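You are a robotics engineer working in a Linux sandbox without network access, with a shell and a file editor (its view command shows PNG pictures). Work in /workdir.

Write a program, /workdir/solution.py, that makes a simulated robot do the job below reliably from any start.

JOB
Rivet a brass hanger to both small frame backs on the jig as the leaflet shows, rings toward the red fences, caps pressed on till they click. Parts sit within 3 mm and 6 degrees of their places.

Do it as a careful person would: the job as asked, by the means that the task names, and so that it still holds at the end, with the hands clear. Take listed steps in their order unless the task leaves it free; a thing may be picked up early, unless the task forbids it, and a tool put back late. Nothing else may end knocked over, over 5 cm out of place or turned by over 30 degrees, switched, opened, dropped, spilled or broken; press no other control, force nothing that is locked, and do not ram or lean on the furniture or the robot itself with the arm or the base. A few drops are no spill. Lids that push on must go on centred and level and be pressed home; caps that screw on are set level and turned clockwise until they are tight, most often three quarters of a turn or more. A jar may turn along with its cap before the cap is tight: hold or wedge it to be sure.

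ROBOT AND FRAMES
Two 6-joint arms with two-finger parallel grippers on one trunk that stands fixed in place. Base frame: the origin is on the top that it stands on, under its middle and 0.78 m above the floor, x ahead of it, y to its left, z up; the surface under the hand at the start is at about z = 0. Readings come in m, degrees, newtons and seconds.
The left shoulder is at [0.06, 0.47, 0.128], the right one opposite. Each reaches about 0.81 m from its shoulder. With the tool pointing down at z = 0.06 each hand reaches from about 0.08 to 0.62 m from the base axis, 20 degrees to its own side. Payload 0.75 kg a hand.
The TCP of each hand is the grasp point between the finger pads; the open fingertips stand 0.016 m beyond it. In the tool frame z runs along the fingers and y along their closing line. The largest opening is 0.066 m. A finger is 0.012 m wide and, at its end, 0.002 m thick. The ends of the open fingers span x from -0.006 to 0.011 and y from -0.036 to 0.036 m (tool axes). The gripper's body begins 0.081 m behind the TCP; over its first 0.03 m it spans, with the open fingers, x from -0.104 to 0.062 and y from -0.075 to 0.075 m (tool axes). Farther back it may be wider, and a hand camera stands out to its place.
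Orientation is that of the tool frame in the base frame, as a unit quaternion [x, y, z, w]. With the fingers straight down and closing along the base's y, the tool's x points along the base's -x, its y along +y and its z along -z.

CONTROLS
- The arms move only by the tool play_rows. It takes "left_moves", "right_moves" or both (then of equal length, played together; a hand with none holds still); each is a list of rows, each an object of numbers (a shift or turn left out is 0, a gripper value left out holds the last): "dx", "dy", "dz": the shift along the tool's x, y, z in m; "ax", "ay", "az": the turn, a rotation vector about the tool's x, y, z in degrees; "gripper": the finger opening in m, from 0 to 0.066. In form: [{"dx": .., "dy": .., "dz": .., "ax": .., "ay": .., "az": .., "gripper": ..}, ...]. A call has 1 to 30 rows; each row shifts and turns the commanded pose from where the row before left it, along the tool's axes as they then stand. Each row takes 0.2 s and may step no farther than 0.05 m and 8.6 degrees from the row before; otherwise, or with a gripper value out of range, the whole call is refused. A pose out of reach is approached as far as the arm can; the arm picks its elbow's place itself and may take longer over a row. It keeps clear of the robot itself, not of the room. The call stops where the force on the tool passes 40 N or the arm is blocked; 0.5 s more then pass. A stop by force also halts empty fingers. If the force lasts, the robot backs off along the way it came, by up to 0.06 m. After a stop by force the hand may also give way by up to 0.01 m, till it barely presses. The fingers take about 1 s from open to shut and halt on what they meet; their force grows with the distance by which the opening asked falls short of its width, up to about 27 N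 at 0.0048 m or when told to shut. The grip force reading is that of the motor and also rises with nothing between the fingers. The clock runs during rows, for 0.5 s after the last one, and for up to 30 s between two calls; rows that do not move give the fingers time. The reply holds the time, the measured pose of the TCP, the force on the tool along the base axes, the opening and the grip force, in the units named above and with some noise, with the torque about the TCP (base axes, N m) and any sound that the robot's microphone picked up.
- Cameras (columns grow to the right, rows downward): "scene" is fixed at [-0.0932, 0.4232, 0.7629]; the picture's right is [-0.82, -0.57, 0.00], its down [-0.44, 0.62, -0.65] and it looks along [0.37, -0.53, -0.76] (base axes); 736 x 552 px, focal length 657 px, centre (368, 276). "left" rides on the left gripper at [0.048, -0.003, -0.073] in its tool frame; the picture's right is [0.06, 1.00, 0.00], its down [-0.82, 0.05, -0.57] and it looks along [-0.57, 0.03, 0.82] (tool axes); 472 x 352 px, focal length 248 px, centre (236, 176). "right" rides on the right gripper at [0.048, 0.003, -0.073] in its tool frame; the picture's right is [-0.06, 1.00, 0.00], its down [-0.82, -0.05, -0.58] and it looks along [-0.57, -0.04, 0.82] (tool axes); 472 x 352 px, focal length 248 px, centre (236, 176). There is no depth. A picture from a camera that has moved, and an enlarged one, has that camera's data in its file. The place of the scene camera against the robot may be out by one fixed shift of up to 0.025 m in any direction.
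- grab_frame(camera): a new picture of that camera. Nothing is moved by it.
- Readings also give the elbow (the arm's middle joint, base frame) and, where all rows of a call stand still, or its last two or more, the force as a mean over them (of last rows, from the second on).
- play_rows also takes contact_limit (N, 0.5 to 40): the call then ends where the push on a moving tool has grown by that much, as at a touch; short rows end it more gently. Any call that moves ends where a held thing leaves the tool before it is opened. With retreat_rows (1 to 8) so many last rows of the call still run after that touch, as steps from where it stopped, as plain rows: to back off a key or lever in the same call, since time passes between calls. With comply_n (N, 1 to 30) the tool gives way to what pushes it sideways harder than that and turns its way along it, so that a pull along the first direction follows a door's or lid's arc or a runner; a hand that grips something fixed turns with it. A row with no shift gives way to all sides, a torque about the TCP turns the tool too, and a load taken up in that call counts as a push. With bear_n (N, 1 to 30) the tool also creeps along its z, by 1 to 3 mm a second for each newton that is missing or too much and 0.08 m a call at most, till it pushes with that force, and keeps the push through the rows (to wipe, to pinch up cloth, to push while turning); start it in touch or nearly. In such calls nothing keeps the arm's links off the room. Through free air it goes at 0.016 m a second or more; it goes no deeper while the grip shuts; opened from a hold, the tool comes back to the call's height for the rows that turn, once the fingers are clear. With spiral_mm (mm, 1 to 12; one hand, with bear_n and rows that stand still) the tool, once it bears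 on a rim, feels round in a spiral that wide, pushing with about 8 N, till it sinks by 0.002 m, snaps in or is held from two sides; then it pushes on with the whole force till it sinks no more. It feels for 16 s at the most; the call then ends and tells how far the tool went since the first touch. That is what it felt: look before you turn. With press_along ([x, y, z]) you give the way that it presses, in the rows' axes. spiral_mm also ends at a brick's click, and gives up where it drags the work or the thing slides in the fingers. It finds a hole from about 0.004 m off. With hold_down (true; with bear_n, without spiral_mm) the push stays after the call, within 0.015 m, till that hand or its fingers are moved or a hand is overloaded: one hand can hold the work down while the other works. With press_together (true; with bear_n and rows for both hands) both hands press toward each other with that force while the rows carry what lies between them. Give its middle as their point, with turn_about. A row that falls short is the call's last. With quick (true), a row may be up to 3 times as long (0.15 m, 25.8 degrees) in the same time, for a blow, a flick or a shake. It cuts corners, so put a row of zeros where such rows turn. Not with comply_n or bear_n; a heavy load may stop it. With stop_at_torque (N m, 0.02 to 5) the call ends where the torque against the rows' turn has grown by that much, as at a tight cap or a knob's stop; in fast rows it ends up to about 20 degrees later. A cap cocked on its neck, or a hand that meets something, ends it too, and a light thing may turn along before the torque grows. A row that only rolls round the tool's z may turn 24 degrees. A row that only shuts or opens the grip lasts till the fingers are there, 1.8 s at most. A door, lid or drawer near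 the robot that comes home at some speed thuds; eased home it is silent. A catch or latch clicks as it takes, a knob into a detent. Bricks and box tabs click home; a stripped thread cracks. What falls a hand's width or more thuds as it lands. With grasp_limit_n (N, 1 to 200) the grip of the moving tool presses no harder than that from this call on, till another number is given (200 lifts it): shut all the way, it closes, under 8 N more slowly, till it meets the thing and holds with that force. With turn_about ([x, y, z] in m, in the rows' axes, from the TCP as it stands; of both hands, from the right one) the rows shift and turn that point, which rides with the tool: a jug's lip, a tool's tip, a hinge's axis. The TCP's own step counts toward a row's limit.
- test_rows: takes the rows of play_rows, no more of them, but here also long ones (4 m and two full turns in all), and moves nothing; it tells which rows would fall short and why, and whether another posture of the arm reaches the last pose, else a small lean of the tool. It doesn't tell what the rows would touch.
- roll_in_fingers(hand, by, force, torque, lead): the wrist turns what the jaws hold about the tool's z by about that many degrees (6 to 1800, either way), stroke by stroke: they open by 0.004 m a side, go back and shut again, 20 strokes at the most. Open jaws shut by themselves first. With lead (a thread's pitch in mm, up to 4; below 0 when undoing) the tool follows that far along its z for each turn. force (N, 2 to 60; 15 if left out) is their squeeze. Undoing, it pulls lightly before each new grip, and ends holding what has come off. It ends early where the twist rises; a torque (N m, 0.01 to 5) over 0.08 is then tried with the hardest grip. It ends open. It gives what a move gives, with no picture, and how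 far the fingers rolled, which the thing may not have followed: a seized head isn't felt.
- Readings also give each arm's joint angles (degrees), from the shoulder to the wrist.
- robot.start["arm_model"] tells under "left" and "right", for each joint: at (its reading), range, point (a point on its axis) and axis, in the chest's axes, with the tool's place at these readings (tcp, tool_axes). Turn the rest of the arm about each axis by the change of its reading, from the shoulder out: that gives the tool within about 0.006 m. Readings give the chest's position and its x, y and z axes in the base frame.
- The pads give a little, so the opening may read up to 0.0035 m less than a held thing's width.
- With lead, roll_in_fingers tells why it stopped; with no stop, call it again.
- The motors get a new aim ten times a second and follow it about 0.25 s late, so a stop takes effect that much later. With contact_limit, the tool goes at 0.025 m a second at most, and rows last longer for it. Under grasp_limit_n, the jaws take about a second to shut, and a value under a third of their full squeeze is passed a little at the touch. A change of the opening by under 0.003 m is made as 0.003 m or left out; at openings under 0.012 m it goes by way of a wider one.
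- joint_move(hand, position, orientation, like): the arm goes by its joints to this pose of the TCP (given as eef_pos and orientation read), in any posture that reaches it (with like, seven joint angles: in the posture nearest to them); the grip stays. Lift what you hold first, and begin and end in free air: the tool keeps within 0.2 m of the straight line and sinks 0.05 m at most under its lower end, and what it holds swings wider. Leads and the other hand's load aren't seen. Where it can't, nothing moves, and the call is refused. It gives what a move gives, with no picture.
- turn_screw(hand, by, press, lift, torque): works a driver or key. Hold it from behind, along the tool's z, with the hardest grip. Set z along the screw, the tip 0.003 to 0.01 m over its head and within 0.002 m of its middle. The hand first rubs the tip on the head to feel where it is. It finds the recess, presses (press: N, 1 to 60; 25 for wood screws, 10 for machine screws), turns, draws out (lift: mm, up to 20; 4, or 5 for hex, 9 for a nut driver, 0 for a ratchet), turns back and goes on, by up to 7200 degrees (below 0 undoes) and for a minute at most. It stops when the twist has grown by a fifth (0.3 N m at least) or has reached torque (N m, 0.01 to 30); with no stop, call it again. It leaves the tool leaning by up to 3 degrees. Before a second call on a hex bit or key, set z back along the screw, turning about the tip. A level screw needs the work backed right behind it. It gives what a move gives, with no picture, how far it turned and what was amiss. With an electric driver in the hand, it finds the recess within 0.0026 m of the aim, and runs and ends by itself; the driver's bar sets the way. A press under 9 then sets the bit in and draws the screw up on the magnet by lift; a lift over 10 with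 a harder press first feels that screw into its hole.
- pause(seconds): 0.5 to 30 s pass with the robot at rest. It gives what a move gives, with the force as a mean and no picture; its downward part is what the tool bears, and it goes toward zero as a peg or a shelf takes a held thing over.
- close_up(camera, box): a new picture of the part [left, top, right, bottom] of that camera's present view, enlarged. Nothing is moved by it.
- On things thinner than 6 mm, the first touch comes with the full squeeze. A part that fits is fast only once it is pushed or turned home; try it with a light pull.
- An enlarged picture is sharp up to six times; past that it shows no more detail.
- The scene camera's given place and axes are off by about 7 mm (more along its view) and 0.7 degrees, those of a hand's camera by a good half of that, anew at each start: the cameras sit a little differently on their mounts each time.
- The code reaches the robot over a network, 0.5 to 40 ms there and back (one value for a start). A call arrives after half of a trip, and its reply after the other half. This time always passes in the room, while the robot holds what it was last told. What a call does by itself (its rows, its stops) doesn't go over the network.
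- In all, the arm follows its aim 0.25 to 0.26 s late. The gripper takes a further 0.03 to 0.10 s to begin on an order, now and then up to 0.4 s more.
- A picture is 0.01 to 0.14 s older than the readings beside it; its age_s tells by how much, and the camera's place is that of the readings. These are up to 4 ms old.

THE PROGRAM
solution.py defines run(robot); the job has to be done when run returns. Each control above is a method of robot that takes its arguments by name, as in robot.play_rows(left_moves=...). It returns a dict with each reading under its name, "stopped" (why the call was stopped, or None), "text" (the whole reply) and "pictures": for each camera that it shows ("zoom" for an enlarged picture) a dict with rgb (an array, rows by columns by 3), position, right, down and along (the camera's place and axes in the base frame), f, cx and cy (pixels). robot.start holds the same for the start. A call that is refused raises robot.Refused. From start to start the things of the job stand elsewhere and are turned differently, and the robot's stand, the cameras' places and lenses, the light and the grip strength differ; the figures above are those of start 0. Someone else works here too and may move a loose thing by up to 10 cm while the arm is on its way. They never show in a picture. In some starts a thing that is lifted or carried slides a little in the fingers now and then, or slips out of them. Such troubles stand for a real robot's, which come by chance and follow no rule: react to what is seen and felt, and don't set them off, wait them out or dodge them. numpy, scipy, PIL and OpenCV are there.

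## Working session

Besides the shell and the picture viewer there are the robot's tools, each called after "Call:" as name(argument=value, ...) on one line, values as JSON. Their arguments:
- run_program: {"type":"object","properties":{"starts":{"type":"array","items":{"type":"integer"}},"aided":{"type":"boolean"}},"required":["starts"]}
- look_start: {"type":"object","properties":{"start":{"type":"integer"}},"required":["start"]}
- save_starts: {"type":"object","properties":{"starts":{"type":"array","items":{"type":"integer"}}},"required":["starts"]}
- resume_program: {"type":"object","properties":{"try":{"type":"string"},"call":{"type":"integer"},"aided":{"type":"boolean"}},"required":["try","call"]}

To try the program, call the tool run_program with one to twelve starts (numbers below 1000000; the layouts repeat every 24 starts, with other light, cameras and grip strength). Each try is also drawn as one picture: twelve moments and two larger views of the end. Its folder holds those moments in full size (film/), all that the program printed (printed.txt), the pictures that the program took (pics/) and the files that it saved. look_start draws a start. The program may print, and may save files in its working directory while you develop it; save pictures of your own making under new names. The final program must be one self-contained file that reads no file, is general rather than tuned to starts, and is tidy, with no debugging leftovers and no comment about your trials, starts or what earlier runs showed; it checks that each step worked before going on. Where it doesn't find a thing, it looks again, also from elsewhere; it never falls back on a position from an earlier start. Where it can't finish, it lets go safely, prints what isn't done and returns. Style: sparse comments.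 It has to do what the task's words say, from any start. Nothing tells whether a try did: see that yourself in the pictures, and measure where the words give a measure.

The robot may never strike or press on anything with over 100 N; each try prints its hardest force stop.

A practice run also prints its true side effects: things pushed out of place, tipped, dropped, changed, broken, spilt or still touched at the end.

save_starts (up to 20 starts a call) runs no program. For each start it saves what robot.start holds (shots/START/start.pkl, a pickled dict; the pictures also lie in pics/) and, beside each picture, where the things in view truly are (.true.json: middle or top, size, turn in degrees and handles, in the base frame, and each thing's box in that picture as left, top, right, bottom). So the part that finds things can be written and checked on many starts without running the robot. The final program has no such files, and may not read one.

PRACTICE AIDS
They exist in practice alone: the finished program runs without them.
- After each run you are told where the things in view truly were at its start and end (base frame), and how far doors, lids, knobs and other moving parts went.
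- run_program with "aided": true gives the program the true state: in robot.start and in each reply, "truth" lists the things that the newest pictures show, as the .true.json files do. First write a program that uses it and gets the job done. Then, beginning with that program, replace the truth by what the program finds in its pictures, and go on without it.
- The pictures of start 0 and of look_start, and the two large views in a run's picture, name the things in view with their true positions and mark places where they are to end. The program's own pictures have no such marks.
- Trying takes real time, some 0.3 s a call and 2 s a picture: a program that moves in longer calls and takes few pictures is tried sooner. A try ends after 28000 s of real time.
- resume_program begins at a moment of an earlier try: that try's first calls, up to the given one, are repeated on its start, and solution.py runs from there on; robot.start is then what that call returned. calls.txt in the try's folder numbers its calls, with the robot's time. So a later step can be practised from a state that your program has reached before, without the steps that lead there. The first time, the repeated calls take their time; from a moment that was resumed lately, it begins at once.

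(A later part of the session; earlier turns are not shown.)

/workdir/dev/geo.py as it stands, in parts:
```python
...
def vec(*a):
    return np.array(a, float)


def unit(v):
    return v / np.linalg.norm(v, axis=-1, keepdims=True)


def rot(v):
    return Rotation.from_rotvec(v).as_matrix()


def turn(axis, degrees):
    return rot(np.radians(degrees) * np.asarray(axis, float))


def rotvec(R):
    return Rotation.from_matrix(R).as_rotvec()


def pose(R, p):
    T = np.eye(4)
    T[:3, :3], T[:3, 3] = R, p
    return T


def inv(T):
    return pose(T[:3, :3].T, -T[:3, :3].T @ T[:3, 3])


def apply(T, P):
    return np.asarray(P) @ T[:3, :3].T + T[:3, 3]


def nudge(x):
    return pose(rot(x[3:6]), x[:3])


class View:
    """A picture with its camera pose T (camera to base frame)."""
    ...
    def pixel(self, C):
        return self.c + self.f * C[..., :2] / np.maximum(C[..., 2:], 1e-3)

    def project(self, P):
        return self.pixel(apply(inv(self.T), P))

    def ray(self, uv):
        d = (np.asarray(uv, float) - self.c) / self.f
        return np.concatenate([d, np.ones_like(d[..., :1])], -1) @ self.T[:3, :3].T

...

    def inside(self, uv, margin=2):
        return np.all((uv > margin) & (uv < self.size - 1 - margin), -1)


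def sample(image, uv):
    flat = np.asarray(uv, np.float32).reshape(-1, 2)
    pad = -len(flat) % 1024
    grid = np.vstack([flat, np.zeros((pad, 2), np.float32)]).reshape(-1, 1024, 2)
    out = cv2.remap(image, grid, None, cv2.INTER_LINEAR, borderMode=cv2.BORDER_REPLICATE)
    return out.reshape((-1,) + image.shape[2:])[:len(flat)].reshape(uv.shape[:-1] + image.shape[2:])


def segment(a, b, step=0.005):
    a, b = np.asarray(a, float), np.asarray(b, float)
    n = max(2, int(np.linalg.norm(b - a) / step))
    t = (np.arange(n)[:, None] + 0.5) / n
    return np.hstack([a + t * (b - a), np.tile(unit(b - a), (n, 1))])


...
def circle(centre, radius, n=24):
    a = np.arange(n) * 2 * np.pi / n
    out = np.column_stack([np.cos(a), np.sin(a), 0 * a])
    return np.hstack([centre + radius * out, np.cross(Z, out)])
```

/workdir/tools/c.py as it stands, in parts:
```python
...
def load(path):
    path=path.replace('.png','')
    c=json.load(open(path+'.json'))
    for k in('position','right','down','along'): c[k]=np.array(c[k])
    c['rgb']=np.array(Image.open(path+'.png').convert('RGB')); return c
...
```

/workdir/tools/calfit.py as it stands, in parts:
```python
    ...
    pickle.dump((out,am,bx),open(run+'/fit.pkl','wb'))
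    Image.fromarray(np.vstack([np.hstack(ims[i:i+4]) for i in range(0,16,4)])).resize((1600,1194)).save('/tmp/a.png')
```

```bash
cd /workdir; sed 's/  */ /g; s/\[ /[/g' runs/007_start2/log.txt | grep -v -E '^(left_|right_|chest|clock|right joints)' | cut -c1-190 | sed -n '22,70p'; grep -i -E 'stop|touch' runs/007_start2/log.txt | head -5 | cut -c1-300
```

```text
park 56.8 None e [-2. 2.9 1. ] dq [0.07 -0.77 0.57 -0.45 -0.04 -0.07] tau [-0.12 -0.03 -1.75 0.01 -1.23 0.02] F [4.74 -2.99 1.99]
go 59.1 None e [1.4 -0.7 4.3] dq [-0.22 -0.38 -0.38 -0.04 0.27 -0.56] tau [-0.11 0. -2.22 -0.02 -1.36 0.03] F [5.3 5.7 1.55]
j0 3 60.5 None e [-0.25 1.21 4.4 ] dq [0.17 -0.31 -0.47 -0.04 0.3 -0.2 ] tau [-0.14 0.38 -1.54 -0.12 -1.36 -0. ] F [4.33 4.6 -0.49]
j0 -3 61.8 None e [0.8 1.1 5.1] dq [0.04 -0.33 -0.59 -0.04 0.27 0.05] tau [0.07 0.11 -2.07 -0.02 -1.34 0. ] F [4.89 5.78 1.16]
j1 3 63.1 None e [1.6 1.64 -1.67] dq [0.17 0.85 -0.73 -0.34 0.45 0.12] tau [-0.02 -0.65 -0.59 0.03 0.11 0.01] F [0.26 0.27 2.32]
j1 -3 64.4 None e [0.6 1.2 6.5] dq [0.21 -0.44 -0.73 -0.29 0.45 0.15] tau [0.03 0.64 -0.78 -0.08 -0.88 -0.01] F [2.93 3.38 -1.17]
j2 3 65.8 None e [-0.65 -0.71 3.81] dq [0.17 -0.42 -0.23 -0.3 0.5 -0. ] tau [-0.03 -0.08 -2. -0.04 -1.3 0. ] F [4.48 4.93 0.99]
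j2 -3 67.1 None e [1.4 1.3 6.7] dq [0.18 -0.38 -0.84 -0.38 0.43 0.02] tau [0.07 0.96 1.18 -0.02 0.21 -0.01] F [-1.07 -0.94 -3.04]
j3 3 68.4 None e [0.31 1.59 5.67] dq [0.17 -0.28 -0.76 -0.08 0.48 0.13] tau [0.09 1.07 1.23 -0.1 0.1 -0.05] F [-0.97 -0.95 -3.58]
j3 -3 69.7 None e [1. 0.8 4.6] dq [0.17 -0.32 -0.5 -0.36 0.2 0.11] tau [-0.11 1.13 1.26 -0.02 0.09 0.01] F [-0.63 -1.11 -3.73]
j4 3 71.1 None e [1.55 0.29 3.88] dq [0.06 -0.36 -0.35 -0.38 -0.01 -0. ] tau [-0.12 1.2 1.18 0.01 -0.05 0.04] F [-0.36 -0.77 -4.03]
j4 -3 72.4 None e [2.2 1.2 3.6] dq [0.07 -0.19 -0.48 -0.38 -0.12 -0.09] tau [-0. 0.73 0.08 0.08 -0.21 -0.01] F [1.28 1.39 -1.31]
j5 3 73.7 None e [1.5 0.6 3.5] dq [0.09 -0.24 -0.39 -0.38 0.01 0.29] tau [0.02 0.53 -0.2 -0.08 -0.28 -0.02] F [1.53 1.72 -0.65]
j5 -3 75.1 None e [1.5 0.6 3.2] dq [0.09 -0.24 -0.33 -0.37 -0.06 -0.08] tau [0.1 0.76 0.78 -0.03 -0.06 -0.01] F [-0.64 -0.35 -2.72]
all 75.8 None e [1.11 2.62 -1.8 ] dq [0.07 0.79 -0.62 0.1 0.18 0.19] tau [0.24 0.53 2.19 -0.03 1.1 -0.02] F [-4.3 -4.5 -2.7]
pause 76.8 None e [1.21 2.42 -2. ] dq [0.09 0.73 -0.51 0.01 0.06 0.22] tau [0.06 0.49 2.28 -0.11 1.15 -0.03] F [-4.21 -5.2 -2.78]
pause 77.8 None e [1.11 2.32 -2.2 ] dq [0.04 0.76 -0.5 0.1 0.1 0.16] tau [-0.09 0.42 2. -0.18 1.03 -0.02] F [-3.38 -4.82 -2.35]
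pause 79.3 None e [1.11 2.22 -2.3 ] dq [0.07 0.81 -0.54 0.03 0.18 0.2 ] tau [-0.08 0.29 1.76 -0.16 0.9 0.03] F [-3.24 -4.38 -2.05]
pause 81.9 None e [1.11 2.22 -2.3 ] dq [0.07 0.81 -0.54 0.03 0.18 0.2 ] tau [0.08 0.32 1.6 -0.05 0.82 -0. ] F [-3.1 -3.59 -1.89]
pause 86.4 None e [1.01 1.92 -2.6 ] dq [0.06 0.76 -0.43 0.03 0.11 0.18] tau [0.08 0.2 1.28 -0.05 0.69 -0.02] F [-2.58 -3.03 -1.4 ]
pause 94.9 None e [0.71 1.52 -2.8 ] dq [0.05 0.67 -0.28 0.03 0.05 0.17] tau [-0. 0.06 0.82 -0.02 0.48 0.02] F [-1.73 -2.14 -0.72]
pause 111.4 None e [0.71 1.22 -2.6 ] dq [0.07 0.58 -0.21 -0.06 0. 0.2 ] tau [-0.01 -0.01 0.44 -0.03 0.28 -0.01] F [-0.93 -1.26 -0.29]
above 113.3 None e [-0.6 -2.8 -5.9] dq [0.04 0.29 0.78 -0.38 -0.49 0.07] tau [-0.06 -1. -0.85 -0.01 0.03 0. ] F [0.51 0.57 2.85]
touch 115.7 stopped in row 9 (right hand): the force on the tool changed by as much as was asked; the commanded pose now lies on the row's line, as far along as the tool got e [0.8 0. -22.2]
stopped in row 9 (right hand): the force on the tool changed by as much as was asked; the commanded pose now lies on the row's line, as far along as the tool got
pause 116.7 None e [0.9 0.1 -22.2] dq [-0.01 2.2 1.46 -0.19 -3.36 -0.17] tau [0.02 0.21 0.53 0.01 0.15 -0. ] F [-0.83 -1.27 -0.64]
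pause 119.3 None e [1. 0.2 -22.2] dq [0.03 2.18 1.47 -0.3 -3.42 -0.07] tau [-0.05 0.13 0.07 -0.03 -0.07 -0. ] F [0.09 -0.08 -0.52]
up 120.8 None e [0.6 2.2 8.7] dq [-0.06 -0.98 -0.38 0.33 0.21 0.04] tau [-0.13 1.51 0.67 -0.02 -0.43 0.01] F [0.74 0.66 -4.41]
pause 151.3 None e [-0.1 0.4 3.4] dq [-0.15 -0.46 -0.04 0.43 0.06 0.02] tau [-0.08 0.71 -0.14 0.02 -0.46 0.02] F [1.22 1.74 -2.04]
jm 152.1 None e [0.8 0. 0.9] dq [-0.14 -0.21 0.12 0.09 -0.27 -0.06] tau [0.06 -1.15 -1.16 -0.06 -0.16 -0.03] F [0.7 1.3 3. ]
jm 152.8 None e [0.6 0.8 1.7] dq [-0.05 -0.17 -0.1 0.09 -0.08 -0.09] tau [0.51 -0.84 -0.84 0.16 -0.04 -0.04] F [-0.4 1.6 2.4]
pause 183.3 None e [1.2 2.4 4.8] dq [-0.03 -0.45 -0.36 0.13 -0.06 -0.09] tau [0.03 -0.44 -0.1 -0.02 0.14 -0.03] F [-0.33 -0.54 1.19]
push 185.1 None e [0.4 1.2 2.1] dq [-0.03 -0.23 -0.1 0.15 -0.12 -0.1 ] tau [-0.05 -1.16 -0.97 0.02 -0. 0.02] F [0.53 0.71 3.16]
push 186.8 None e [0.4 1.3 1.2] dq [-0.02 -0.14 -0.04 0.16 -0.27 -0.09] tau [-0.07 -1.1 -0.94 -0.03 0.01 -0. ] F [0.64 0.7 3.06]
push 188.3 None e [0.3 1. -0.2] dq [-0. -0.02 0.07 0.09 -0.41 -0.04] tau [0.04 -2.77 -1.98 -0. 0.07 0.01] F [0.31 0.77 7.28]
push 189.8 None e [0.2 0.5 -6.2] dq [-0.02 0.57 0.47 0.07 -1.14 -0.27] tau [-0.16 -6.9 -3.2 0. 1.24 0.09] F [-1.94 -3.53 18.79]
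push 191.4 None e [0.2 0.4 -12.1] dq [-0.05 1.4 0.48 0.13 -1.41 -0.34] tau [0.01 -10.95 -4.82 0.01 1.99 0.02] F [-3.99 -6.41 29.59]
back 192.9 None e [2.4 4. 11.5] dq [-0.02 -1.27 -0.57 0.04 -0. -0.27] tau [-0.12 1.12 1.24 -0.04 0.18 0.01] F [-0.79 -1.82 -2.99]
touch 115.7 stopped in row 9 (right hand): the force on the tool changed by as much as was asked; the commanded pose now lies on the row's line, as far along as the tool got e [  0.8   0.  -22.2] dq [ 0.02  2.23  1.4  -0.26 -3.24 -0.1 ] tau [ 0.05  0.38  1.08 -0.    0.42  0.01] F [-1.7 -2.5 -0.9]
stopped in row 9 (right hand): the force on the tool changed by as much as was asked; the commanded pose now lies on the row's line, as far along as the tool got
```

```bash
cd /workdir; cat > dev/arm.py <<'EOF'


class Trouble(Exception):
    """A step did not work out."""


def gap(A, B):
    return np.concatenate([B[:3, 3] - A[:3, 3], rotvec(B[:3, :3] @ A[:3, :3].T)])


def between(A, B, step, swing):
    e = gap(A, B)
    n = int(max(1, np.ceil(np.linalg.norm(e[:3]) / step), np.ceil(np.linalg.norm(e[3:]) / swing)))
    return [pose(rot(t * e[3:]) @ A[:3, :3], A[:3, 3] + t * e[:3]) for t in np.arange(1, n + 1) / n]


def shifted(T, d):
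    return pose(T[:3, :3], T[:3, 3] + d)


def facing(yaw, lean=0.0, roll=0.0):
    """Tool axes: down, leaning by so many degrees toward the heading yaw, rolled about the fingers."""
    return turn(Z, yaw) @ turn(Y, 180 - lean) @ turn(Z, roll)


class Kinematics:
    def __init__(self, start, side):
        model = start["arm_model"][side]
        self.used = [i for i, (lo, hi) in enumerate(model["range"]) if hi > lo]
        chest = pose(np.eye(3), start["chest position"])
        self.at = np.radians(model["at"])[self.used]
        self.limits = np.radians(model["range"])[self.used]
        self.axes = unit(np.array(model["axis"])[self.used])
        self.points = apply(chest, np.array(model["point"])[self.used])
        u, _, vt = np.linalg.svd(np.array(model["tool_axes"]).T)
        self.tool = chest @ pose(u @ vt, model["tcp"])
        self.skew = np.array([np.cross(np.eye(3), a) for a in self.axes])

    def chain(self, q):
        R, p, axes, points = np.eye(3), np.zeros(3), [], []
        for a, c, K, d in zip(self.axes, self.points, self.skew, q - self.at):
            axes.append(R @ a)
            points.append(R @ c + p)
            R = R @ (np.eye(3) + np.sin(d) * K + (1 - np.cos(d)) * K @ K)
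            p = points[-1] - R @ c
        return np.array(axes), np.array(points), pose(R, p) @ self.tool

    def forward(self, q):
        return self.chain(q)[2]

    def jacobian(self, q):
        axes, points, T = self.chain(q)
        return np.vstack([np.cross(axes, T[:3, 3] - points).T, axes.T]), T

    def inverse(self, T, q):
        for _ in range(40):
            J, now = self.jacobian(q)
            e = gap(now, T)
            if np.abs(e).max() < 1e-6:
                return q
            step = np.linalg.solve(J.T @ J + 1e-6 * np.eye(6), J.T @ e)
            q = q + step * min(1, 0.4 / np.abs(step).max())
        return None

    def allows(self, q, margin=0.05):
        return bool(np.all((q > self.limits[:, 0] + margin) & (q < self.limits[:, 1] - margin)))


class Arm:
    """One arm, in the frame of the jig. Its joints stick, so commands lead by a learnt dead band."""

    def __init__(self, robot, side):
        self.robot, self.side = robot, side
        self.sign = 1 if side == "left" else -1
        self.kin = Kinematics(robot.start, side)
        self.base, self.offsets = np.eye(4), np.zeros(6)
        self.read(robot.start)
        self.aim = self.kin.forward(self.q)
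        self.mount = inv(self.aim) @ View(robot.start["pictures"][side]).T
        self.given_mount = self.mount
        self.lag = np.radians([[0, 0.1], [0, 0.5], [0, 0.3], [0, 0.15], [0, 0.1], [0, 0.15]])
        self.doubt = np.array([np.diag(np.radians([0.3, 0.2]) ** 2)] * 6)

    def read(self, reply):
        self.reply = reply
        get = lambda name: reply[f"{self.side}_{name}"]
        q = np.radians(get("joint angles"))[self.kin.used]
        J, T = self.kin.jacobian(q)
        e = gap(T, pose(Rotation.from_quat(get("orientation")).as_matrix(), get("eef_pos")))
        weight = vec(15, 15, 15, 1, 1, 1)
        A = np.vstack([J * weight[:, None], np.eye(6)])
        self.q = q + np.linalg.lstsq(A, np.r_[e * weight, np.zeros(6)], rcond=None)[0]
        self.force = np.array(reply.get(f"{self.side}_mean force", get("force")))
        self.width = get("gripper_width")

    def tool(self, q=None):
        return self.base @ self.kin.forward((self.q if q is None else q) + self.offsets)

    def solve(self, T, near=None):
        q = self.kin.inverse(inv(self.base) @ T, (self.q if near is None else near) + self.offsets)
        return q - self.offsets if q is not None and self.kin.allows(q - self.offsets) else None

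    def send(self, aims, grip=None, **options):
        rows, poses = [], [self.aim]
        for q in aims:
            for T in between(poses[-1], self.kin.forward(q), 0.048, 0.145):
                D = inv(poses[-1]) @ T
                values = np.r_[D[:3, 3], np.degrees(rotvec(D[:3, :3]))].round(8).tolist()
                rows.append(dict(zip(("dx", "dy", "dz", "ax", "ay", "az"), values)))
                poses.append(T)
        if grip is not None:
            rows[0]["gripper"] = float(grip)
        for i in range(0, len(rows), 30):
            self.read(self.robot.play_rows(**{f"{self.side}_moves": rows[i:i + 30]}, **options))
            self.aim = poses[min(i + 30, len(rows))]
            if self.reply["stopped"]:
                self.aim = self.kin.forward(self.q)
                self.lag[:, 0] = 0
                self.doubt[:, 0, 0] += np.radians(1) ** 2
                return False
        return True

    def follow(self, path, grip=None, free=True):
        """Run through joint positions; free says that nothing is touched, so the miss is all friction."""
        start = last = self.q
        aims, way = [], np.zeros(6)
        for q in path:
            moving = np.abs(q - last) > 1e-4
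            way = np.where(moving, np.sign(q - last), way)
            last = np.where(moving, q, last)
            aims.append(q + self.lag[:, 0] + way * self.lag[:, 1])
        if not self.send(aims + [aims[-1], path[-1] + self.lag[:, 0]], grip):
            raise Trouble(f"the {self.side} arm was stopped: {self.reply['stopped']}")
        if free:
            self.learn(start, path[-1], way)

    def learn(self, start, goal, way):
        self.doubt[:, 0, 0] += (0.01 * np.linalg.norm(goal - start)) ** 2 + np.radians(0.02) ** 2
        self.doubt[:, 1, 1] += np.radians(0.01) ** 2
        for j in np.flatnonzero(way):
            h = vec(1, way[j])
            gain = self.doubt[j] @ h / (h @ self.doubt[j] @ h + np.radians(0.03) ** 2)
            self.lag[j] += gain * np.clip(goal[j] - self.q[j], -0.02, 0.02)
            self.lag[j, 1] = max(self.lag[j, 1], 0)
            self.doubt[j] -= np.outer(gain, h @ self.doubt[j])

    def line(self, T, step=0.03, start=None):
        q = self.q if start is None else start
        path = []
        for P in between(self.tool(q), T, step, 4 * step + 0.01):
            q = self.solve(P, q)
            if q is None:
                raise Trouble(f"the {self.side} arm cannot reach")
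            path.append(q)
        return path

    def move(self, T, step=0.03, within=None, grip=None, free=True):
        self.follow(self.line(T, step), grip, free)
        for _ in range(8 if within else 0):
            e = gap(self.tool(), T)
            if np.linalg.norm(e[:3]) < within and np.linalg.norm(e[3:]) < 0.003 + 8 * within:
                break
            self.follow(self.line(T, step), None, free)

    def grip(self, width, limit=200):
        self.read(self.robot.play_rows(**{f"{self.side}_moves": [{"gripper": float(width)}, {}, {}]},
                                       grasp_limit_n=limit))
        return self.width

    def place_view(self, picture):
        view = View(picture)
        reading = view.T @ inv(self.given_mount)
        J, T = self.kin.jacobian(self.q)
        weight = vec(5, 5, 5, 5, 5, 5)
        A = np.vstack([J * weight[:, None], np.eye(6)])
        view.q = self.q
        view.T = self.tool(view.q) @ self.mount
        return view

    def look(self):
        return self.place_view(self.robot.grab_frame(camera=self.side)["pictures"][self.side])
EOF
python3 - <<'EOF'
import sys,pickle; sys.path.insert(0,'/workdir/dev')
exec(open('/workdir/dev/geo.py').read()+open('/workdir/dev/arm.py').read())
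np.set_printoptions(precision=4, suppress=True, linewidth=170)
for s in range(0,8):
    st=pickle.load(open(f'/workdir/shots/{s}/start.pkl','rb'))
    class R: start=st
    for side in('left','right'):
        a=Arm(R,side); print(s,side,a.mount[:3,3],a.mount[:3,2],a.mount[:3,0], (a.kin.forward(a.q)[:3,3]-st[side+'_eef_pos'])*1e3)
D,am,bx=pickle.load(open('/workdir/runs/006_start1/fit.pkl','rb'))
for d in D[:16:2]:
    m=inv(pose(d['R'],d['p']))@d['Tr']; print(m[:3,3],m[:3,2],m[:3,0])
EOF
```

```text
0 left [ 0.0469 -0.0024 -0.0725] [-0.573   0.0352  0.8188] [ 0.0609  0.9981 -0.0003] [ 0.0072 -0.0038  0.0243]
0 right [ 0.0475  0.0038 -0.0728] [-0.5731 -0.0337  0.8188] [-0.0595  0.9982 -0.0006] [0.017  0.0115 0.0018]
1 left [ 0.0479 -0.0024 -0.0727] [-0.5744  0.0335  0.8179] [0.0601 0.9982 0.0013] [-0.019   0.0193 -0.0289]
1 right [ 0.0484  0.0027 -0.073 ] [-0.5744 -0.0346  0.8179] [-0.0594  0.9982  0.0006] [0.0152 0.0356 0.0156]
2 left [ 0.0482 -0.0028 -0.0724] [-0.5736  0.0327  0.8185] [0.0592 0.9982 0.0017] [-0.0077  0.0197  0.0036]
2 right [ 0.0481  0.002  -0.0731] [-0.5732 -0.0357  0.8186] [-0.0616  0.9981  0.0005] [0.0107 0.0064 0.0102]
3 left [ 0.0471 -0.0024 -0.0725] [-0.5736  0.0341  0.8184] [ 0.0591  0.9983 -0.0002] [-0.0177  0.0033 -0.0042]
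3 right [ 0.0481  0.0034 -0.0728] [-0.5747 -0.0355  0.8176] [-0.0597  0.9982  0.0014] [-0.0006  0.0014 -0.0066]
4 left [ 0.0482 -0.0023 -0.0725] [-0.5748  0.0345  0.8175] [0.0608 0.9982 0.0006] [-0.0051  0.0042 -0.0021]
4 right [ 0.0485  0.0025 -0.0727] [-0.5739 -0.0355  0.8181] [-0.0598  0.9982  0.0013] [-0.0128 -0.0193 -0.0175]
5 left [ 0.0474 -0.0034 -0.0728] [-0.5742  0.0337  0.818 ] [0.06   0.9982 0.0009] [ 0.0015 -0.0085  0.0057]
5 right [ 0.0474  0.0032 -0.0728] [-0.5739 -0.0348  0.8182] [-0.0599  0.9982  0.0004] [-0.0053 -0.0217 -0.0144]
6 left [ 0.0482 -0.0026 -0.0722] [-0.5741  0.0352  0.818 ] [0.0612 0.9981 0.    ] [ 0.0118  0.0076 -0.0021]
6 right [ 0.0482  0.0021 -0.0728] [-0.5746 -0.0341  0.8177] [-0.0588  0.9983  0.0004] [0.0057 0.014  0.0122]
7 left [ 0.0475 -0.0037 -0.0725] [-0.5749  0.0326  0.8176] [0.0594 0.9982 0.002 ] [-0.0003 -0.0311  0.0111]
7 right [ 0.0468  0.0027 -0.073 ] [-0.5746 -0.0356  0.8177] [-0.0608  0.9982  0.0007] [ 0.0109 -0.0002  0.0085]
[ 0.0484  0.0024 -0.0728] [-0.5733 -0.035   0.8186] [-0.0593  0.9982  0.0012]
[ 0.0485  0.0029 -0.0729] [-0.573  -0.0344  0.8188] [-0.0592  0.9982  0.0005]
[ 0.0481  0.003  -0.0729] [-0.5734 -0.0357  0.8185] [-0.0609  0.9981  0.0009]
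[ 0.0484  0.0028 -0.0728] [-0.5752 -0.0365  0.8172] [-0.0603  0.9982  0.0022]
[ 0.0486  0.0027 -0.0729] [-0.5742 -0.0361  0.8179] [-0.0599  0.9982  0.002 ]
[ 0.048   0.0035 -0.0733] [-0.5734 -0.0359  0.8185] [-0.0593  0.9982  0.0022]
[ 0.0474  0.0034 -0.0736] [-0.5726 -0.0338  0.8192] [-0.0585  0.9983  0.0003]
[ 0.0482  0.0029 -0.0731] [-0.5745 -0.0334  0.8178] [-0.0583  0.9983 -0.0002]
```

```bash
cd /workdir; python3 - <<'EOF'
import re
s=open('dev/arm.py').read()
i=s.index('    def place_view')
s=s[:i]+'''    def view(self, picture):
        view = View(picture)
        view.T = self.tool() @ self.mount
        return view

    def look(self):
        return self.view(self.robot.grab_frame(camera=self.side)["pictures"][self.side])

    def zoom(self, P, radius):
        """An enlarged picture round a point."""
        C = apply(inv(self.tool() @ self.mount), P)
        size = self.lens.size
        half = np.clip(radius * self.lens.f / C[2], size[1] / 12, size[1] / 2) * size / size[1]
        middle = np.clip(self.lens.pixel(C), half, size - half)
        box = np.r_[middle - half, middle + half].round().astype(int).tolist()
        return self.view(self.robot.close_up(camera=self.side, box=box)["pictures"]["zoom"])

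    def calibrate(self, camera, information):
        """Add one sighting of the camera's true pose and refit joint offsets, mount and stand."""
        floor = np.diag(vec(2e-4, 2e-4, 2e-4, 1e-3, 1e-3, 1e-3) ** 2)
        weight = np.linalg.cholesky(np.linalg.inv(np.linalg.inv(information) + floor)).T
        self.sightings.append((self.q, camera, weight))
        spread = np.r_[0.01, 0.01, 0.01, 0.05, 0.05, 0.05, [0.004] * 3, [0.007] * 3, 0.02, 0.02, 0.003, 0.01, 0.01, 0.03]

        def misfit(x):
            self.offsets, self.mount, self.base = x[:6], self.given_mount @ nudge(x[6:12]), self.stand @ nudge(x[12:])
            out = [x / spread]
            for q, seen, w in self.sightings:
                D = inv(seen) @ self.tool(q) @ self.mount
                out.append(w @ np.r_[D[:3, 3], rotvec(D[:3, :3])])
            return np.concatenate(out)

        self.errors = least_squares(misfit, self.errors, loss="soft_l1", f_scale=2, x_scale=spread).x
        return np.linalg.norm(misfit(self.errors)[-6:])
'''
s=s.replace('''        self.base, self.offsets = np.eye(4), np.zeros(6)
''','''        self.base = self.stand = np.eye(4)
        self.offsets, self.errors, self.sightings = np.zeros(6), np.zeros(18), []
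''').replace('''        self.mount = inv(self.aim) @ View(robot.start["pictures"][side]).T
        self.given_mount = self.mount
''','''        self.lens = View(robot.start["pictures"][side])
        self.mount = self.given_mount = inv(self.aim) @ self.lens.T
''')
open('dev/arm.py','w').write(s)
EOF
cat > dev/vis.py <<'EOF'


def outline(view, M):
    """Pixels, picture normals and depths of edge points (rows of point and tangent)."""
    T = inv(view.T)
    C = apply(T, M[:, :3])
    uv = view.pixel(C)
    t = unit(view.pixel(C + 1e-4 * M[:, 3:6] @ T[:3, :3].T) - uv + 1e-12)
    return uv, t[:, ::-1] * (1, -1), C[:, 2]


def find_edges(view, M, reach):
    """The clearest colour step across each edge point, within reach pixels."""
    uv, n, depth = outline(view, M)
    s = np.arange(-reach - 1, reach + 1.01, 0.5)
    across = uv[:, None] + s[:, None] * n[:, None]
    along = n[:, None, ::-1] * (1, -1)
    profile = sum(sample(view.rgb, across + k * along) for k in (-1.2, 0, 1.2)) / 3
    step = np.linalg.norm(profile[:, 2:] - profile[:, :-2], axis=2)
    s = s[1:-1]
    i = np.argmax((step * np.exp(-0.5 * (s / reach) ** 2))[:, 1:-1], 1) + 1
    a, b, c = (step[np.arange(len(i)), i + k] for k in (-1, 0, 1))
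    offset = s[i] + 0.5 * np.clip(0.5 * (a - c) / np.minimum(a - 2 * b + c, -1e-6), -1, 1)
    seen = view.inside(uv, reach + 1) & (depth > 0.03) & (sample(view.clear(reach), uv) > 0.5)
    return uv + offset[:, None] * n, n, seen, seen & (b > 5) & (b >= np.maximum(a, c))


def fit_edges(views, model, spread, reaches):
    """Fit parameters so that model(x, view) lies on the edges seen; gives them, their information and the support."""
    x, spread = np.zeros(len(spread)), np.asarray(spread, float)
    for reach in reaches:
        found = [find_edges(v, model(x, v), reach) for v in views]
        scale = max(0.4, reach / 5)

        def misfit(y):
            return np.concatenate([((v.project(model(y, v)[ok, :3]) - uv[ok]) * n[ok]).sum(1)
                                   for v, (uv, n, _, ok) in zip(views, found)])

        for _ in range(3):
            r = misfit(x)
            J = np.column_stack([(misfit(x + 1e-3 * d) - r) / 1e-3 for d in np.diag(spread)])
            w = 1 / (1 + (r / scale) ** 2) / (2 * scale) ** 2
            H = J.T * w @ J + np.eye(len(x))
            x = x - spread * np.linalg.solve(H, J.T @ (w * r) + x / spread)
    good = np.sum(np.abs(misfit(x)) < 1)
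    return x, H / np.outer(spread, spread), good / max(1, sum(f[2].sum() for f in found)), good


def carried(T, M):
    return np.hstack([apply(T, M[:, :3]), M[:, 3:6] @ T[:3, :3].T])


def redness(view):
    smooth = cv2.GaussianBlur(view.rgb, (0, 0), 1) + 10
    return np.clip(np.log(smooth[..., 0] / smooth[..., 1]), -0.15, 0.75)


def patch(x0, x1, y0, y1, z, step):
    x, y = np.meshgrid(*(np.linspace(a, b, 2 + int((b - a) / step)) for a, b in ((x0, x1), (y0, y1))))
    return np.column_stack([x.ravel(), y.ravel(), np.full(x.size, z)])


def jig_edges():
    edges = []
    for y in (-ANVIL_Y, ANVIL_Y):
        left, right = y + ANVIL_HALF, y - ANVIL_HALF
        edges += [segment((-0.06, v, ANVIL_Z), (0.08, v, ANVIL_Z)) for v in (left, right)]
        edges += [segment((u, right, z), (u, left, z), 0.003) for u, z in ((-0.06, ANVIL_Z), (0.091, 0.058), (0.103, 0.058))]
        edges.append(circle(vec(POCKET_X, y, ANVIL_Z), POCKET_R))
    return np.vstack(edges)


def jig_colours():
    parts = [(patch(-0.05, 0.08, -0.012, 0.012, 0.018, 0.02), 0.35), (patch(-0.1, -0.09, -0.11, 0.11, 0.018, 0.03), 0.35),
             (patch(-0.13, -0.12, -0.12, 0.12, BOARD_Z, 0.03), -0.15)]
    for y in (-ANVIL_Y, ANVIL_Y):
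        parts += [(patch(0.094, 0.1, y - 0.023, y + 0.023, 0.058, 0.006), 0.75),
                  (patch(-0.055, 0.08, y - 0.022, y + 0.022, ANVIL_Z, 0.02), -0.05)]
    red = np.concatenate([np.full(len(P), value) for P, value in parts])
    return np.vstack([P for P, _ in parts]), red


def best_pose(view, poses):
    """Of these poses of the jig in the camera's frame, the one whose colours agree best with the picture."""
    P, red = jig_colours()
    image, clear, scores = redness(view), view.clear(2), []
    for block in np.array_split(poses, 1 + len(poses) // 3000):
        uv = view.pixel(P @ block[:, :3, :3].transpose(0, 2, 1) + block[:, None, :3, 3])
        seen = view.inside(uv) * sample(clear, uv)
        scores.append((seen * (0.06 - np.minimum((sample(image, uv) - red) ** 2, 0.15))).sum(1))
    return poses[np.argmax(np.concatenate(scores))]


def find_jig(scene):
    grid = np.stack(np.meshgrid(np.arange(0.15, 0.55, 0.008), np.arange(-0.3, 0.3, 0.008)), -1).reshape(-1, 2)
    poses = np.concatenate([np.tile(pose(turn(Z, a), (0, 0, 0)), (len(grid), 1, 1)) for a in range(-30, 31, 5)])
    poses[:, :2, 3] = np.tile(grid, (len(poses) // len(grid), 1))
    T = scene.T @ best_pose(scene, inv(scene.T) @ poses)
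    place = lambda x: T @ pose(rot(Z * x[2]), (x[0], x[1], 0))
    x, _, support, _ = fit_edges([scene], lambda x, v: carried(place(x), JIG_EDGES), (0.01, 0.01, 0.1), (8, 6, 4, 3, 2))
    return place(x), support


def sight_jig(arm, rough):
    """Locate the hand's camera against the jig and add that to the arm's calibration."""
    view = arm.look()
    if rough:
        tilts = np.radians(np.stack(np.meshgrid(*[np.arange(-10, 10.1, 1)] * 2, np.arange(-8, 8.1, 2)), -1).reshape(-1, 3))
        poses = np.tile(np.eye(4), (len(tilts), 1, 1))
        poses[:, :3, :3] = rot(tilts)
        view.T = inv(best_pose(view, poses @ inv(view.T)))
    start = view.T
    model = lambda x, v: carried(start @ inv(nudge(x)) @ inv(start), JIG_EDGES)
    x, information, support, count = fit_edges([view], model, [0.02] * 3 + [0.1] * 3, (12, 10, 8, 6, 4, 3, 2, 2))
    if support < 0.6 or count < 80:
        return False
    miss = arm.calibrate(start @ nudge(x), information)
    log("sight", arm.side, round(support, 2), count, "miss", round(miss, 1), "move", gap(start, start @ nudge(x))[:3] * 1e3)
    return True


JIG_EDGES = jig_edges()
EOF
cat > dev/const.py <<'EOF'

# Lengths in metres. The working frame has its origin on the table under the jig's middle, x toward the fences.
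BOARD_Z, ANVIL_Z, ANVIL_Y, ANVIL_HALF = 0.012, 0.048, 0.064, 0.028
POCKET_X, POCKET_R = 0.04, 0.0077
EOF
python3 - <<'EOF'
s=open('/workdir/dev/geo.py').read()
s=s.replace('''    def inside(self''','''    def clear(self, margin):
        """1 where the picture is at least margin pixels away from the black of the robot."""
        black = (cv2.GaussianBlur(self.rgb, (0, 0), 1).max(2) < 45).astype(np.uint8)
        black = cv2.morphologyEx(black, cv2.MORPH_OPEN, np.ones((7, 7), np.uint8))
        return 1 - cv2.dilate(black, np.ones((2 * int(margin) + 5,) * 2, np.uint8)).astype(np.float32)

    def inside(self''')
open('/workdir/dev/geo.py','w').write(s)
EOF
cat > dev/dbg.py <<'EOF'


import pickle
np.set_printoptions(precision=2, suppress=True, linewidth=200)
LOGFILE = []
def log(*a):
    if not LOGFILE: LOGFILE.append(open('log.txt', 'w'))
    print(*a, file=LOGFILE[0], flush=True)
EOF
cat > tools/lib.py <<'EOF'
import os,pickle,json,sys
from PIL import Image
for f in os.environ.get('MODS','geo const arm vis').split():
    exec(compile(open(f'/workdir/dev/{f}.py').read(),f'/workdir/dev/{f}.py','exec'))
np.set_printoptions(precision=2, suppress=True, linewidth=200)
log=print
def loadpic(path):
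    path=path.replace('.png','')
    c=json.load(open(path+'.json')); c['rgb']=np.array(Image.open(path+'.png').convert('RGB')); return c
def draw(view,Ms,scale=1,cols=((0,255,255),(255,0,255),(255,255,0),(0,255,0))):
    im=cv2.resize(view.rgb.astype(np.uint8),None,fx=scale,fy=scale,interpolation=cv2.INTER_CUBIC)
    for M,col in zip(Ms,cols*9):
        for u in view.project(np.atleast_2d(M)[:,:3]):
            if abs(u).max()<1e4: cv2.circle(im,tuple((((u+.5)*scale-.5)*16).round().astype(int)),12,col,-1,cv2.LINE_AA,4)
    return im
def sheet(ims,out='/tmp/a.png',cols=3,w=None):
    if w: ims=[cv2.resize(i,(w,int(i.shape[0]*w/i.shape[1])),interpolation=cv2.INTER_AREA) for i in ims]
    H=max(i.shape[0] for i in ims);W=max(i.shape[1] for i in ims)
    M=np.zeros((H*((len(ims)+cols-1)//cols),W*cols,3),np.uint8)
    for k,i in enumerate(ims): M[k//cols*H:k//cols*H+i.shape[0],k%cols*W:k%cols*W+i.shape[1]]=i
    Image.fromarray(M).save(out)
EOF
cat > /tmp/t.py <<'EOF'
exec(open('/workdir/tools/lib.py').read())
import time
for s in range(24):
    st=pickle.load(open(f'/workdir/shots/{s}/start.pkl','rb')); t=time.time()
    T,sup=find_jig(View(st['pictures']['scene']))
    b=[h for h in json.load(open(f'/workdir/shots/{s}/pics/000_scene.true.json'))['things'] if h['name']=='riveting jig'][0]
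    print(s,(T[:2,3]-b['centre'][:2])*1e3,np.degrees(rotvec(T[:3,:3])[2]).round(1),round(sup,2),round(time.time()-t,1),end=' | ' if s%3<2 else '\n')
EOF
python3 /tmp/t.py
```

```text
0 [ -4.43 -16.37] -0.2 0.5 0.8 | 1 [  2.99 -15.88] -0.6 0.85 0.7 | 2 [18.23  3.28] 0.0 0.74 0.8
3 [ 2.2  -1.63] 0.5 0.72 0.8 | 4 [ 16.32 -23.92] 0.8 0.93 0.7 | 5 [ 15.13 197.69] -4.3 0.23 0.7
6 [ 23.97 -23.2 ] 0.5 0.4 0.7 | 7 [2.27 8.82] -0.2 0.55 0.7 | 8 [-3.49 -6.69] -0.3 0.95 0.7
9 [15.65 10.16] 0.5 0.56 0.7 | 10 [35.25 -7.85] 1.1 0.38 0.8 | 11 [ 42.49 -26.48] -0.1 0.44 0.7
12 [-1.76 25.12] 6.2 0.19 0.7 | 13 [ 77.98 285.63] 37.2 0.28 0.6 | 14 [ -0.49 -11.72] 0.2 0.79 0.7
15 [-4.97  7.17] 0.1 0.84 0.8 | 16 [13.83 10.95] 0.1 0.81 0.8 | 17 [-4.92  7.87] -0.2 0.93 0.7
18 [  8.91 -10.85] -0.5 0.63 0.7 | 19 [9.43 7.89] -0.2 0.8 0.7 | 20 [ 4.71 24.95] -0.2 0.26 0.7
21 [  2.68 -28.37] 1.0 0.33 0.7 | 22 [  6.59 -12.  ] 0.9 0.6 0.7 | 23 [ 6.16 -9.52] 0.2 0.83 0.7
```

```bash
cd /workdir; cat > /tmp/t.py <<'EOF'
exec(open('/workdir/tools/lib.py').read())
ims=[]
for name,yaw,plane,tip in(('054',45,'xz',(399,427)),('057',-45,'yz',(387,436))):
    v=View(loadpic(f'runs/005_start1/pics/{name}_zoom'))
    T=pose(facing(yaw),[.2993,-.0615,.2013])
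    P=apply(T,[0.002,0,.016]); d=unit(v.ray(tip)); T[:3,3]+=v.T[:3,3]+d*np.linalg.norm(P-v.T[:3,3])-P
    a=np.arange(-.12,.121,.004); b=np.arange(-.12,.121,.02); zs=np.arange(-.2,.021,.02); z2=np.arange(-.2,.021,.004)
    pts=[(u,z) for u in a for z in zs]+[(u,z) for u in b for z in z2]
    G=np.array([(u,0,z) if plane=='xz' else (0,u,z) for u,z in pts])
    v.rgb=255*(v.rgb/255)**.6
    ims.append(draw(v,[apply(T,G),apply(T,[[0,0,0]])],1.1))
sheet(ims,cols=2)
EOF
python3 /tmp/t.py
```

```text
(no output)
```

View /tmp/a.png

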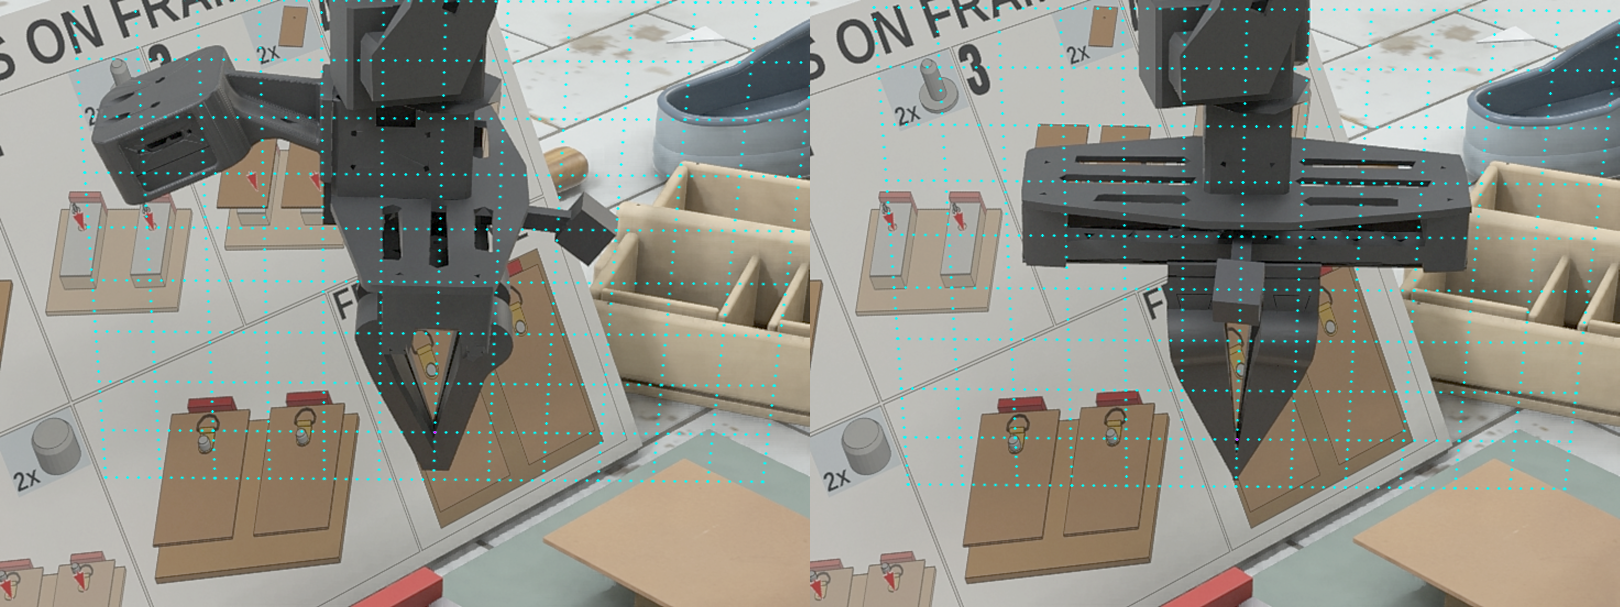

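```bash
cd /workdir; cat > dev/plan.py <<'EOF'


def box_points(lo, hi, step):
    axes = [np.linspace(a, b, 2 + int((b - a) / step)) for a, b in zip(lo, hi)]
    P = np.stack(np.meshgrid(*axes), -1).reshape(-1, 3)
    return P[np.any((P == lo) | (P == hi), 1)]


def finger_points(width):
    back = np.r_[0:0.03:0.004, 0.03:0.09:0.008]
    half, thick = np.minimum(0.005 + 0.36 * back, 0.027), np.minimum(0.002 + 0.43 * back, 0.026)
    return np.vstack([np.column_stack([PAD_X + a * half, side * (width / 2 + b * thick), TIP_Z - back])
                      for side in (-1, 1) for a in (-1, 0, 1) for b in (0, 1)])


HAND_POINTS = np.vstack([box_points(*map(np.array, corners), 0.015) for corners in (
    ((-0.023, -0.075, -0.106), (0.023, 0.075, -0.08)), ((-0.036, -0.03, -0.19), (0.036, 0.03, -0.1)),
    ((0.04, -0.01, -0.092), (0.062, 0.01, -0.066)), ((-0.105, -0.022, -0.158), (-0.05, 0.022, -0.11)))])


def block(lo, hi):
    lo, hi = np.array(lo), np.array(hi)
    return pose(np.eye(3), (lo + hi) / 2), (hi - lo) / 2


def distance(P, solid):
    d = np.abs(apply(inv(solid[0]), P)) - solid[1]
    return np.linalg.norm(np.maximum(d, 0), axis=-1) + np.minimum(d.max(-1), 0)


class Room:
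    """What the arms have to keep clear of."""

    def __init__(self, arms):
        self.arms, self.loose, self.floor = arms, {}, 0.0
        self.fixed = [block((-0.14, -0.34, -0.05), (0.14, 0.34, BOARD_Z)), block((-0.115, -0.13, 0), (0.115, 0.13, 0.019)),
                      (pose(turn(Y, 25), (0.245, -0.1, 0.12)), vec(0.03, 0.215, 0.155))]
        for s in (-1, 1):
            y, h = s * ANVIL_Y, ANVIL_HALF
            self.fixed += [block((-0.06, y - h, 0), (0.091, y + h, ANVIL_Z)), block((0.091, y - h, 0), (0.103, y + h, 0.058)),
                           block((-0.06, s * STAND_Y - 0.03, 0), (0.06, s * STAND_Y + 0.03, ANVIL_Z)),
                           block((-0.025, s * POST_Y - 0.006, 0), (0.025, s * POST_Y + 0.006, 0.03))]
        self.clutter = [block((-0.11, 0.37, 0), (0.4, 0.7, 0.08)), block((0.11, -0.7, 0), (0.4, -0.39, 0.08))]

    def limbs(self, arm, q):
        joints = apply(arm.base, arm.kin.chain(q + arm.offsets)[1])
        t = np.linspace(0, 1, 10)[:, None]
        return np.vstack([a + t * (b - a) for a, b in ((joints[1], joints[2]), (joints[2], joints[4]))])

    def hand_room(self, T, width, load=None):
        body, fingers = apply(T, HAND_POINTS), apply(T, finger_points(width))
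        P = np.vstack([body, fingers] + ([] if load is None else [apply(T, load)]))
        return min([P[:, 2].min() - self.floor] + [distance(P, s).min() for s in self.fixed + list(self.loose.values())]
                   + [distance(body, s).min() for s in self.clutter])

    def arm_room(self, arm, q):
        other = self.arms[self.arms[0] is arm]
        limbs, hand = self.limbs(arm, q), apply(arm.tool(q), HAND_POINTS[::3])
        mine = np.vstack([limbs, hand, apply(arm.tool(q), finger_points(arm.width)[::6])])
        padding = np.where(np.arange(len(mine)) < len(limbs), 0.04, 0.005)
        theirs = np.vstack([self.limbs(other, other.q), apply(other.tool(), HAND_POINTS[::3]),
                            apply(other.tool(), finger_points(other.width)[::6])])
        apart = np.linalg.norm(mine[:, None] - theirs, axis=2) - padding[:, None] - padding
        trunk = np.linalg.norm(mine[:, :2] - arm.base[:2, 3], axis=1) - padding - np.where(mine[:, 2] < 0.08, 0.06, 0.03)
        foot = np.linalg.norm(hand[:, :2] - limbs[0, :2], axis=1) - np.where(hand[:, 2] < 0.04, 0.11, 0.08)
        return min([apart.min(), trunk.min(), foot.min()] + [distance(limbs, s).min() - 0.04 for s in self.fixed + self.clutter])

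    def room(self, arm, q, width=None):
        return min(self.hand_room(arm.tool(q), arm.width if width is None else width, arm.load), self.arm_room(arm, q))

    def route(self, arm, T):
        """Straight up, across by the joints, straight down; as low as leaves room."""
        goal = arm.posture(T)
        if goal is None:
            return None
        now, best = arm.tool(), (0.004, None)
        for height in (0, 0.07, 0.1, 0.13, 0.16, 0.2, 0.24):
            up, down = (arm.rise(q, height - P[2, 3]) for q, P in ((arm.q, now), (goal, T)))
            n = 2 + int(np.abs(down[-1] - up[-1]).max() / 0.07)
            across = [up[-1] + t * (down[-1] - up[-1]) for t in (1 - np.cos(np.linspace(0, np.pi, n + 1))) / 2]
            room = min(self.room(arm, q) for q in across)
            if room > best[0]:
                best = room, up[1:] + across[1:] + down[-2::-1]
            if room > 0.018:
                break
        return best[1]

    def travel(self, arm, T, within=None, grip=None):
        path = self.route(arm, T)
        if path is None:
            raise Trouble(f"no clear way for the {arm.side} hand")
        arm.follow(path, grip)
        if within and np.linalg.norm(gap(arm.tool(), T)[:3]) > within:
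            arm.move(T, within=within)

    def park(self, arm):
        self.travel(arm, arm.base @ pose(facing(0), (0.26, arm.sign * 0.41, 0.22)))
EOF
python3 - <<'EOF'
s=open('/workdir/dev/arm.py').read()
s=s.replace('''    def send(self''','''    def posture(self, T):
        """The joint angles for a pose, with the elbow up and the wrist bent away from its dead centre."""
        local = inv(self.base) @ T
        wrist = apply(local, (0, 0, -0.2)) - self.kin.points[0]
        heading = -self.sign * np.arctan2(wrist[1], wrist[0])
        for roll in (0, 1.5, -1.5):
            q = self.kin.inverse(local, vec(heading, 0.1, 1.4, roll, 1.4, 0))
            if q is not None:
                q = (q + np.pi) % (2 * np.pi) - np.pi
                if q[4] < 0:
                    q[3:] = q[3] - np.copysign(np.pi, q[3]), -q[4], q[5] - np.copysign(np.pi, q[5])
                if self.kin.allows(q - self.offsets, 0.09) and q[4] > 0.25:
                    return q - self.offsets
        return None

    def rise(self, q, by):
        path = [q]
        for P in between(self.tool(q), shifted(self.tool(q), by * Z), 0.02, 1) if by > 0 else []:
            q = self.solve(P, q)
            if q is None or q[4] < 0.15:
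                break
            path.append(q)
        return path

    def send(self''').replace('''        self.offsets, self.errors''','''        self.load = None
        self.offsets, self.errors''')
open('/workdir/dev/arm.py','w').write(s)
EOF
cat >> dev/const.py <<'EOF'
STAND_Y, POST_Y = 0.205, 0.302
PAD_X, TIP_Z = 0.002, 0.016
EOF
cat > dev/setup.py <<'EOF'


def aimed(arm, R, target, reach):
    """The tool pose with axes R whose camera has the target in its free upper part, reach away."""
    sight = arm.mount[:3, :3] @ unit(vec(0, -0.38, 1))
    return pose(R, target - R @ (arm.mount[:3, 3] + reach * sight))


def locate(robot, room):
    left, right = room.arms
    for arm, x, y in ((right, 0.27, -0.1), (left, 0.27, 0.08), (right, 0.35, -0.15), (right, 0.2, -0.1)):
        for each in room.arms:
            each.base = each.stand = np.eye(4)
            T = pose(facing(0), (x, y, 0.25) if each is arm else (0.26, each.sign * 0.41, 0.25))
            each.move(T, grip=0.066)
        arm.base = arm.stand = inv(find_jig(arm.look()))
        if sight_jig(arm, True):
            return arm
    raise Trouble("the jig is not to be seen")


def calibrate(room, arm):
    s = arm.sign
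    for yaw, lean, roll, y, reach in ((-90, 12, -90, 0.02, 0.27), (-90, 5, -20, 0.02, 0.24), (-60, 0, -110, 0.03, 0.2),
                                      (0, 0, 0, 0.064, 0.17), (-10, 35, 0, 0.02, 0.22), (-25, 70, -90, 0.03, 0.26),
                                      (-140, 25, -140, 0.02, 0.22), (-90, 35, 0, 0.0, 0.22)):
        R = facing(s * yaw, lean, s * roll)
        for T in (aimed(arm, R, vec(0.02, s * (y + more), ANVIL_Z), reach) for more in (0, 0.03, 0.06)):
            if room.route(arm, T) is not None and room.room(arm, arm.posture(T)) > 0.025:
                room.travel(arm, T)
                sight_jig(arm, len(arm.sightings) < 3)
                break
        else:
            log("skip", yaw, lean, roll)
    if len(arm.sightings) < 4:
        raise Trouble(f"the {arm.side} camera does not find the jig")
    log(arm.side, "offsets", np.degrees(arm.errors[:6]), "mount", arm.errors[6:9] * 1e3, np.degrees(arm.errors[9:12]),
        "base", inv(arm.base)[:3, 3] * 1e3, np.degrees(rotvec(arm.base[:3, :3])), "lag", np.degrees(arm.lag).T.ravel())


def prepare(robot):
    room = Room([Arm(robot, "left"), Arm(robot, "right")])
    first = locate(robot, room)
    second = room.arms[room.arms[0] is first]
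    second.base = first.base
    calibrate(room, first)
    room.park(first)
    second.base = second.stand = first.base
    calibrate(room, second)
    room.park(second)
    return room
EOF
python3 - <<'EOF'
s=open('/workdir/dev/vis.py').read()
i=s.index('    T = scene.T @ best_pose'); j=s.index('def sight_jig')
s=s[:i]+'    return view.T @ best_pose(view, inv(view.T) @ poses)\n\n\n'+s[j:]
s=s.replace('def find_jig(scene)','def find_jig(view)')
open('/workdir/dev/vis.py','w').write(s)
EOF
cat > tools/mk.sh <<'EOF'
#!/bin/bash
cd /workdir/dev; cat geo.py const.py dbg.py arm.py vis.py plan.py setup.py "$@" > ../solution.py; python3 -m py_compile ../solution.py
EOF
chmod +x tools/mk.sh
cat > dev/x1.py <<'EOF'


def run(robot):
    room = prepare(robot)
    data = []
    rng = np.random.default_rng(0)
    for arm in room.arms:
        T = pose(facing(0), (0.0, arm.sign * ANVIL_Y, 0.085))
        room.travel(arm, T, within=3e-4)
        for w in (0.066, 0.04, 0.02, 0.008):
            arm.grip(w)
            vs = [arm.zoom(apply(arm.tool(), (0, s * w / 2, 0.008)), 0.014) for s in (-1, 1)]
            data.append((arm.side, arm.width, arm.tool(), arm.mount, [vars(v) for v in vs]))
        for k in range(10):
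            G = shifted(T, rng.normal(size=3) * (0.008 if k < 4 else 0.001))
            out = []
            for i in range(4):
                arm.move(G, step=0.005)
                out.append(gap(G, arm.tool())[:3] * 1e3)
            log(*out)
        log("lag", np.degrees(arm.lag).T.ravel())
        room.park(arm)
    pickle.dump(data, open("fingers.pkl", "wb"))
EOF
tools/mk.sh x1.py
```

```text
(no output)
```

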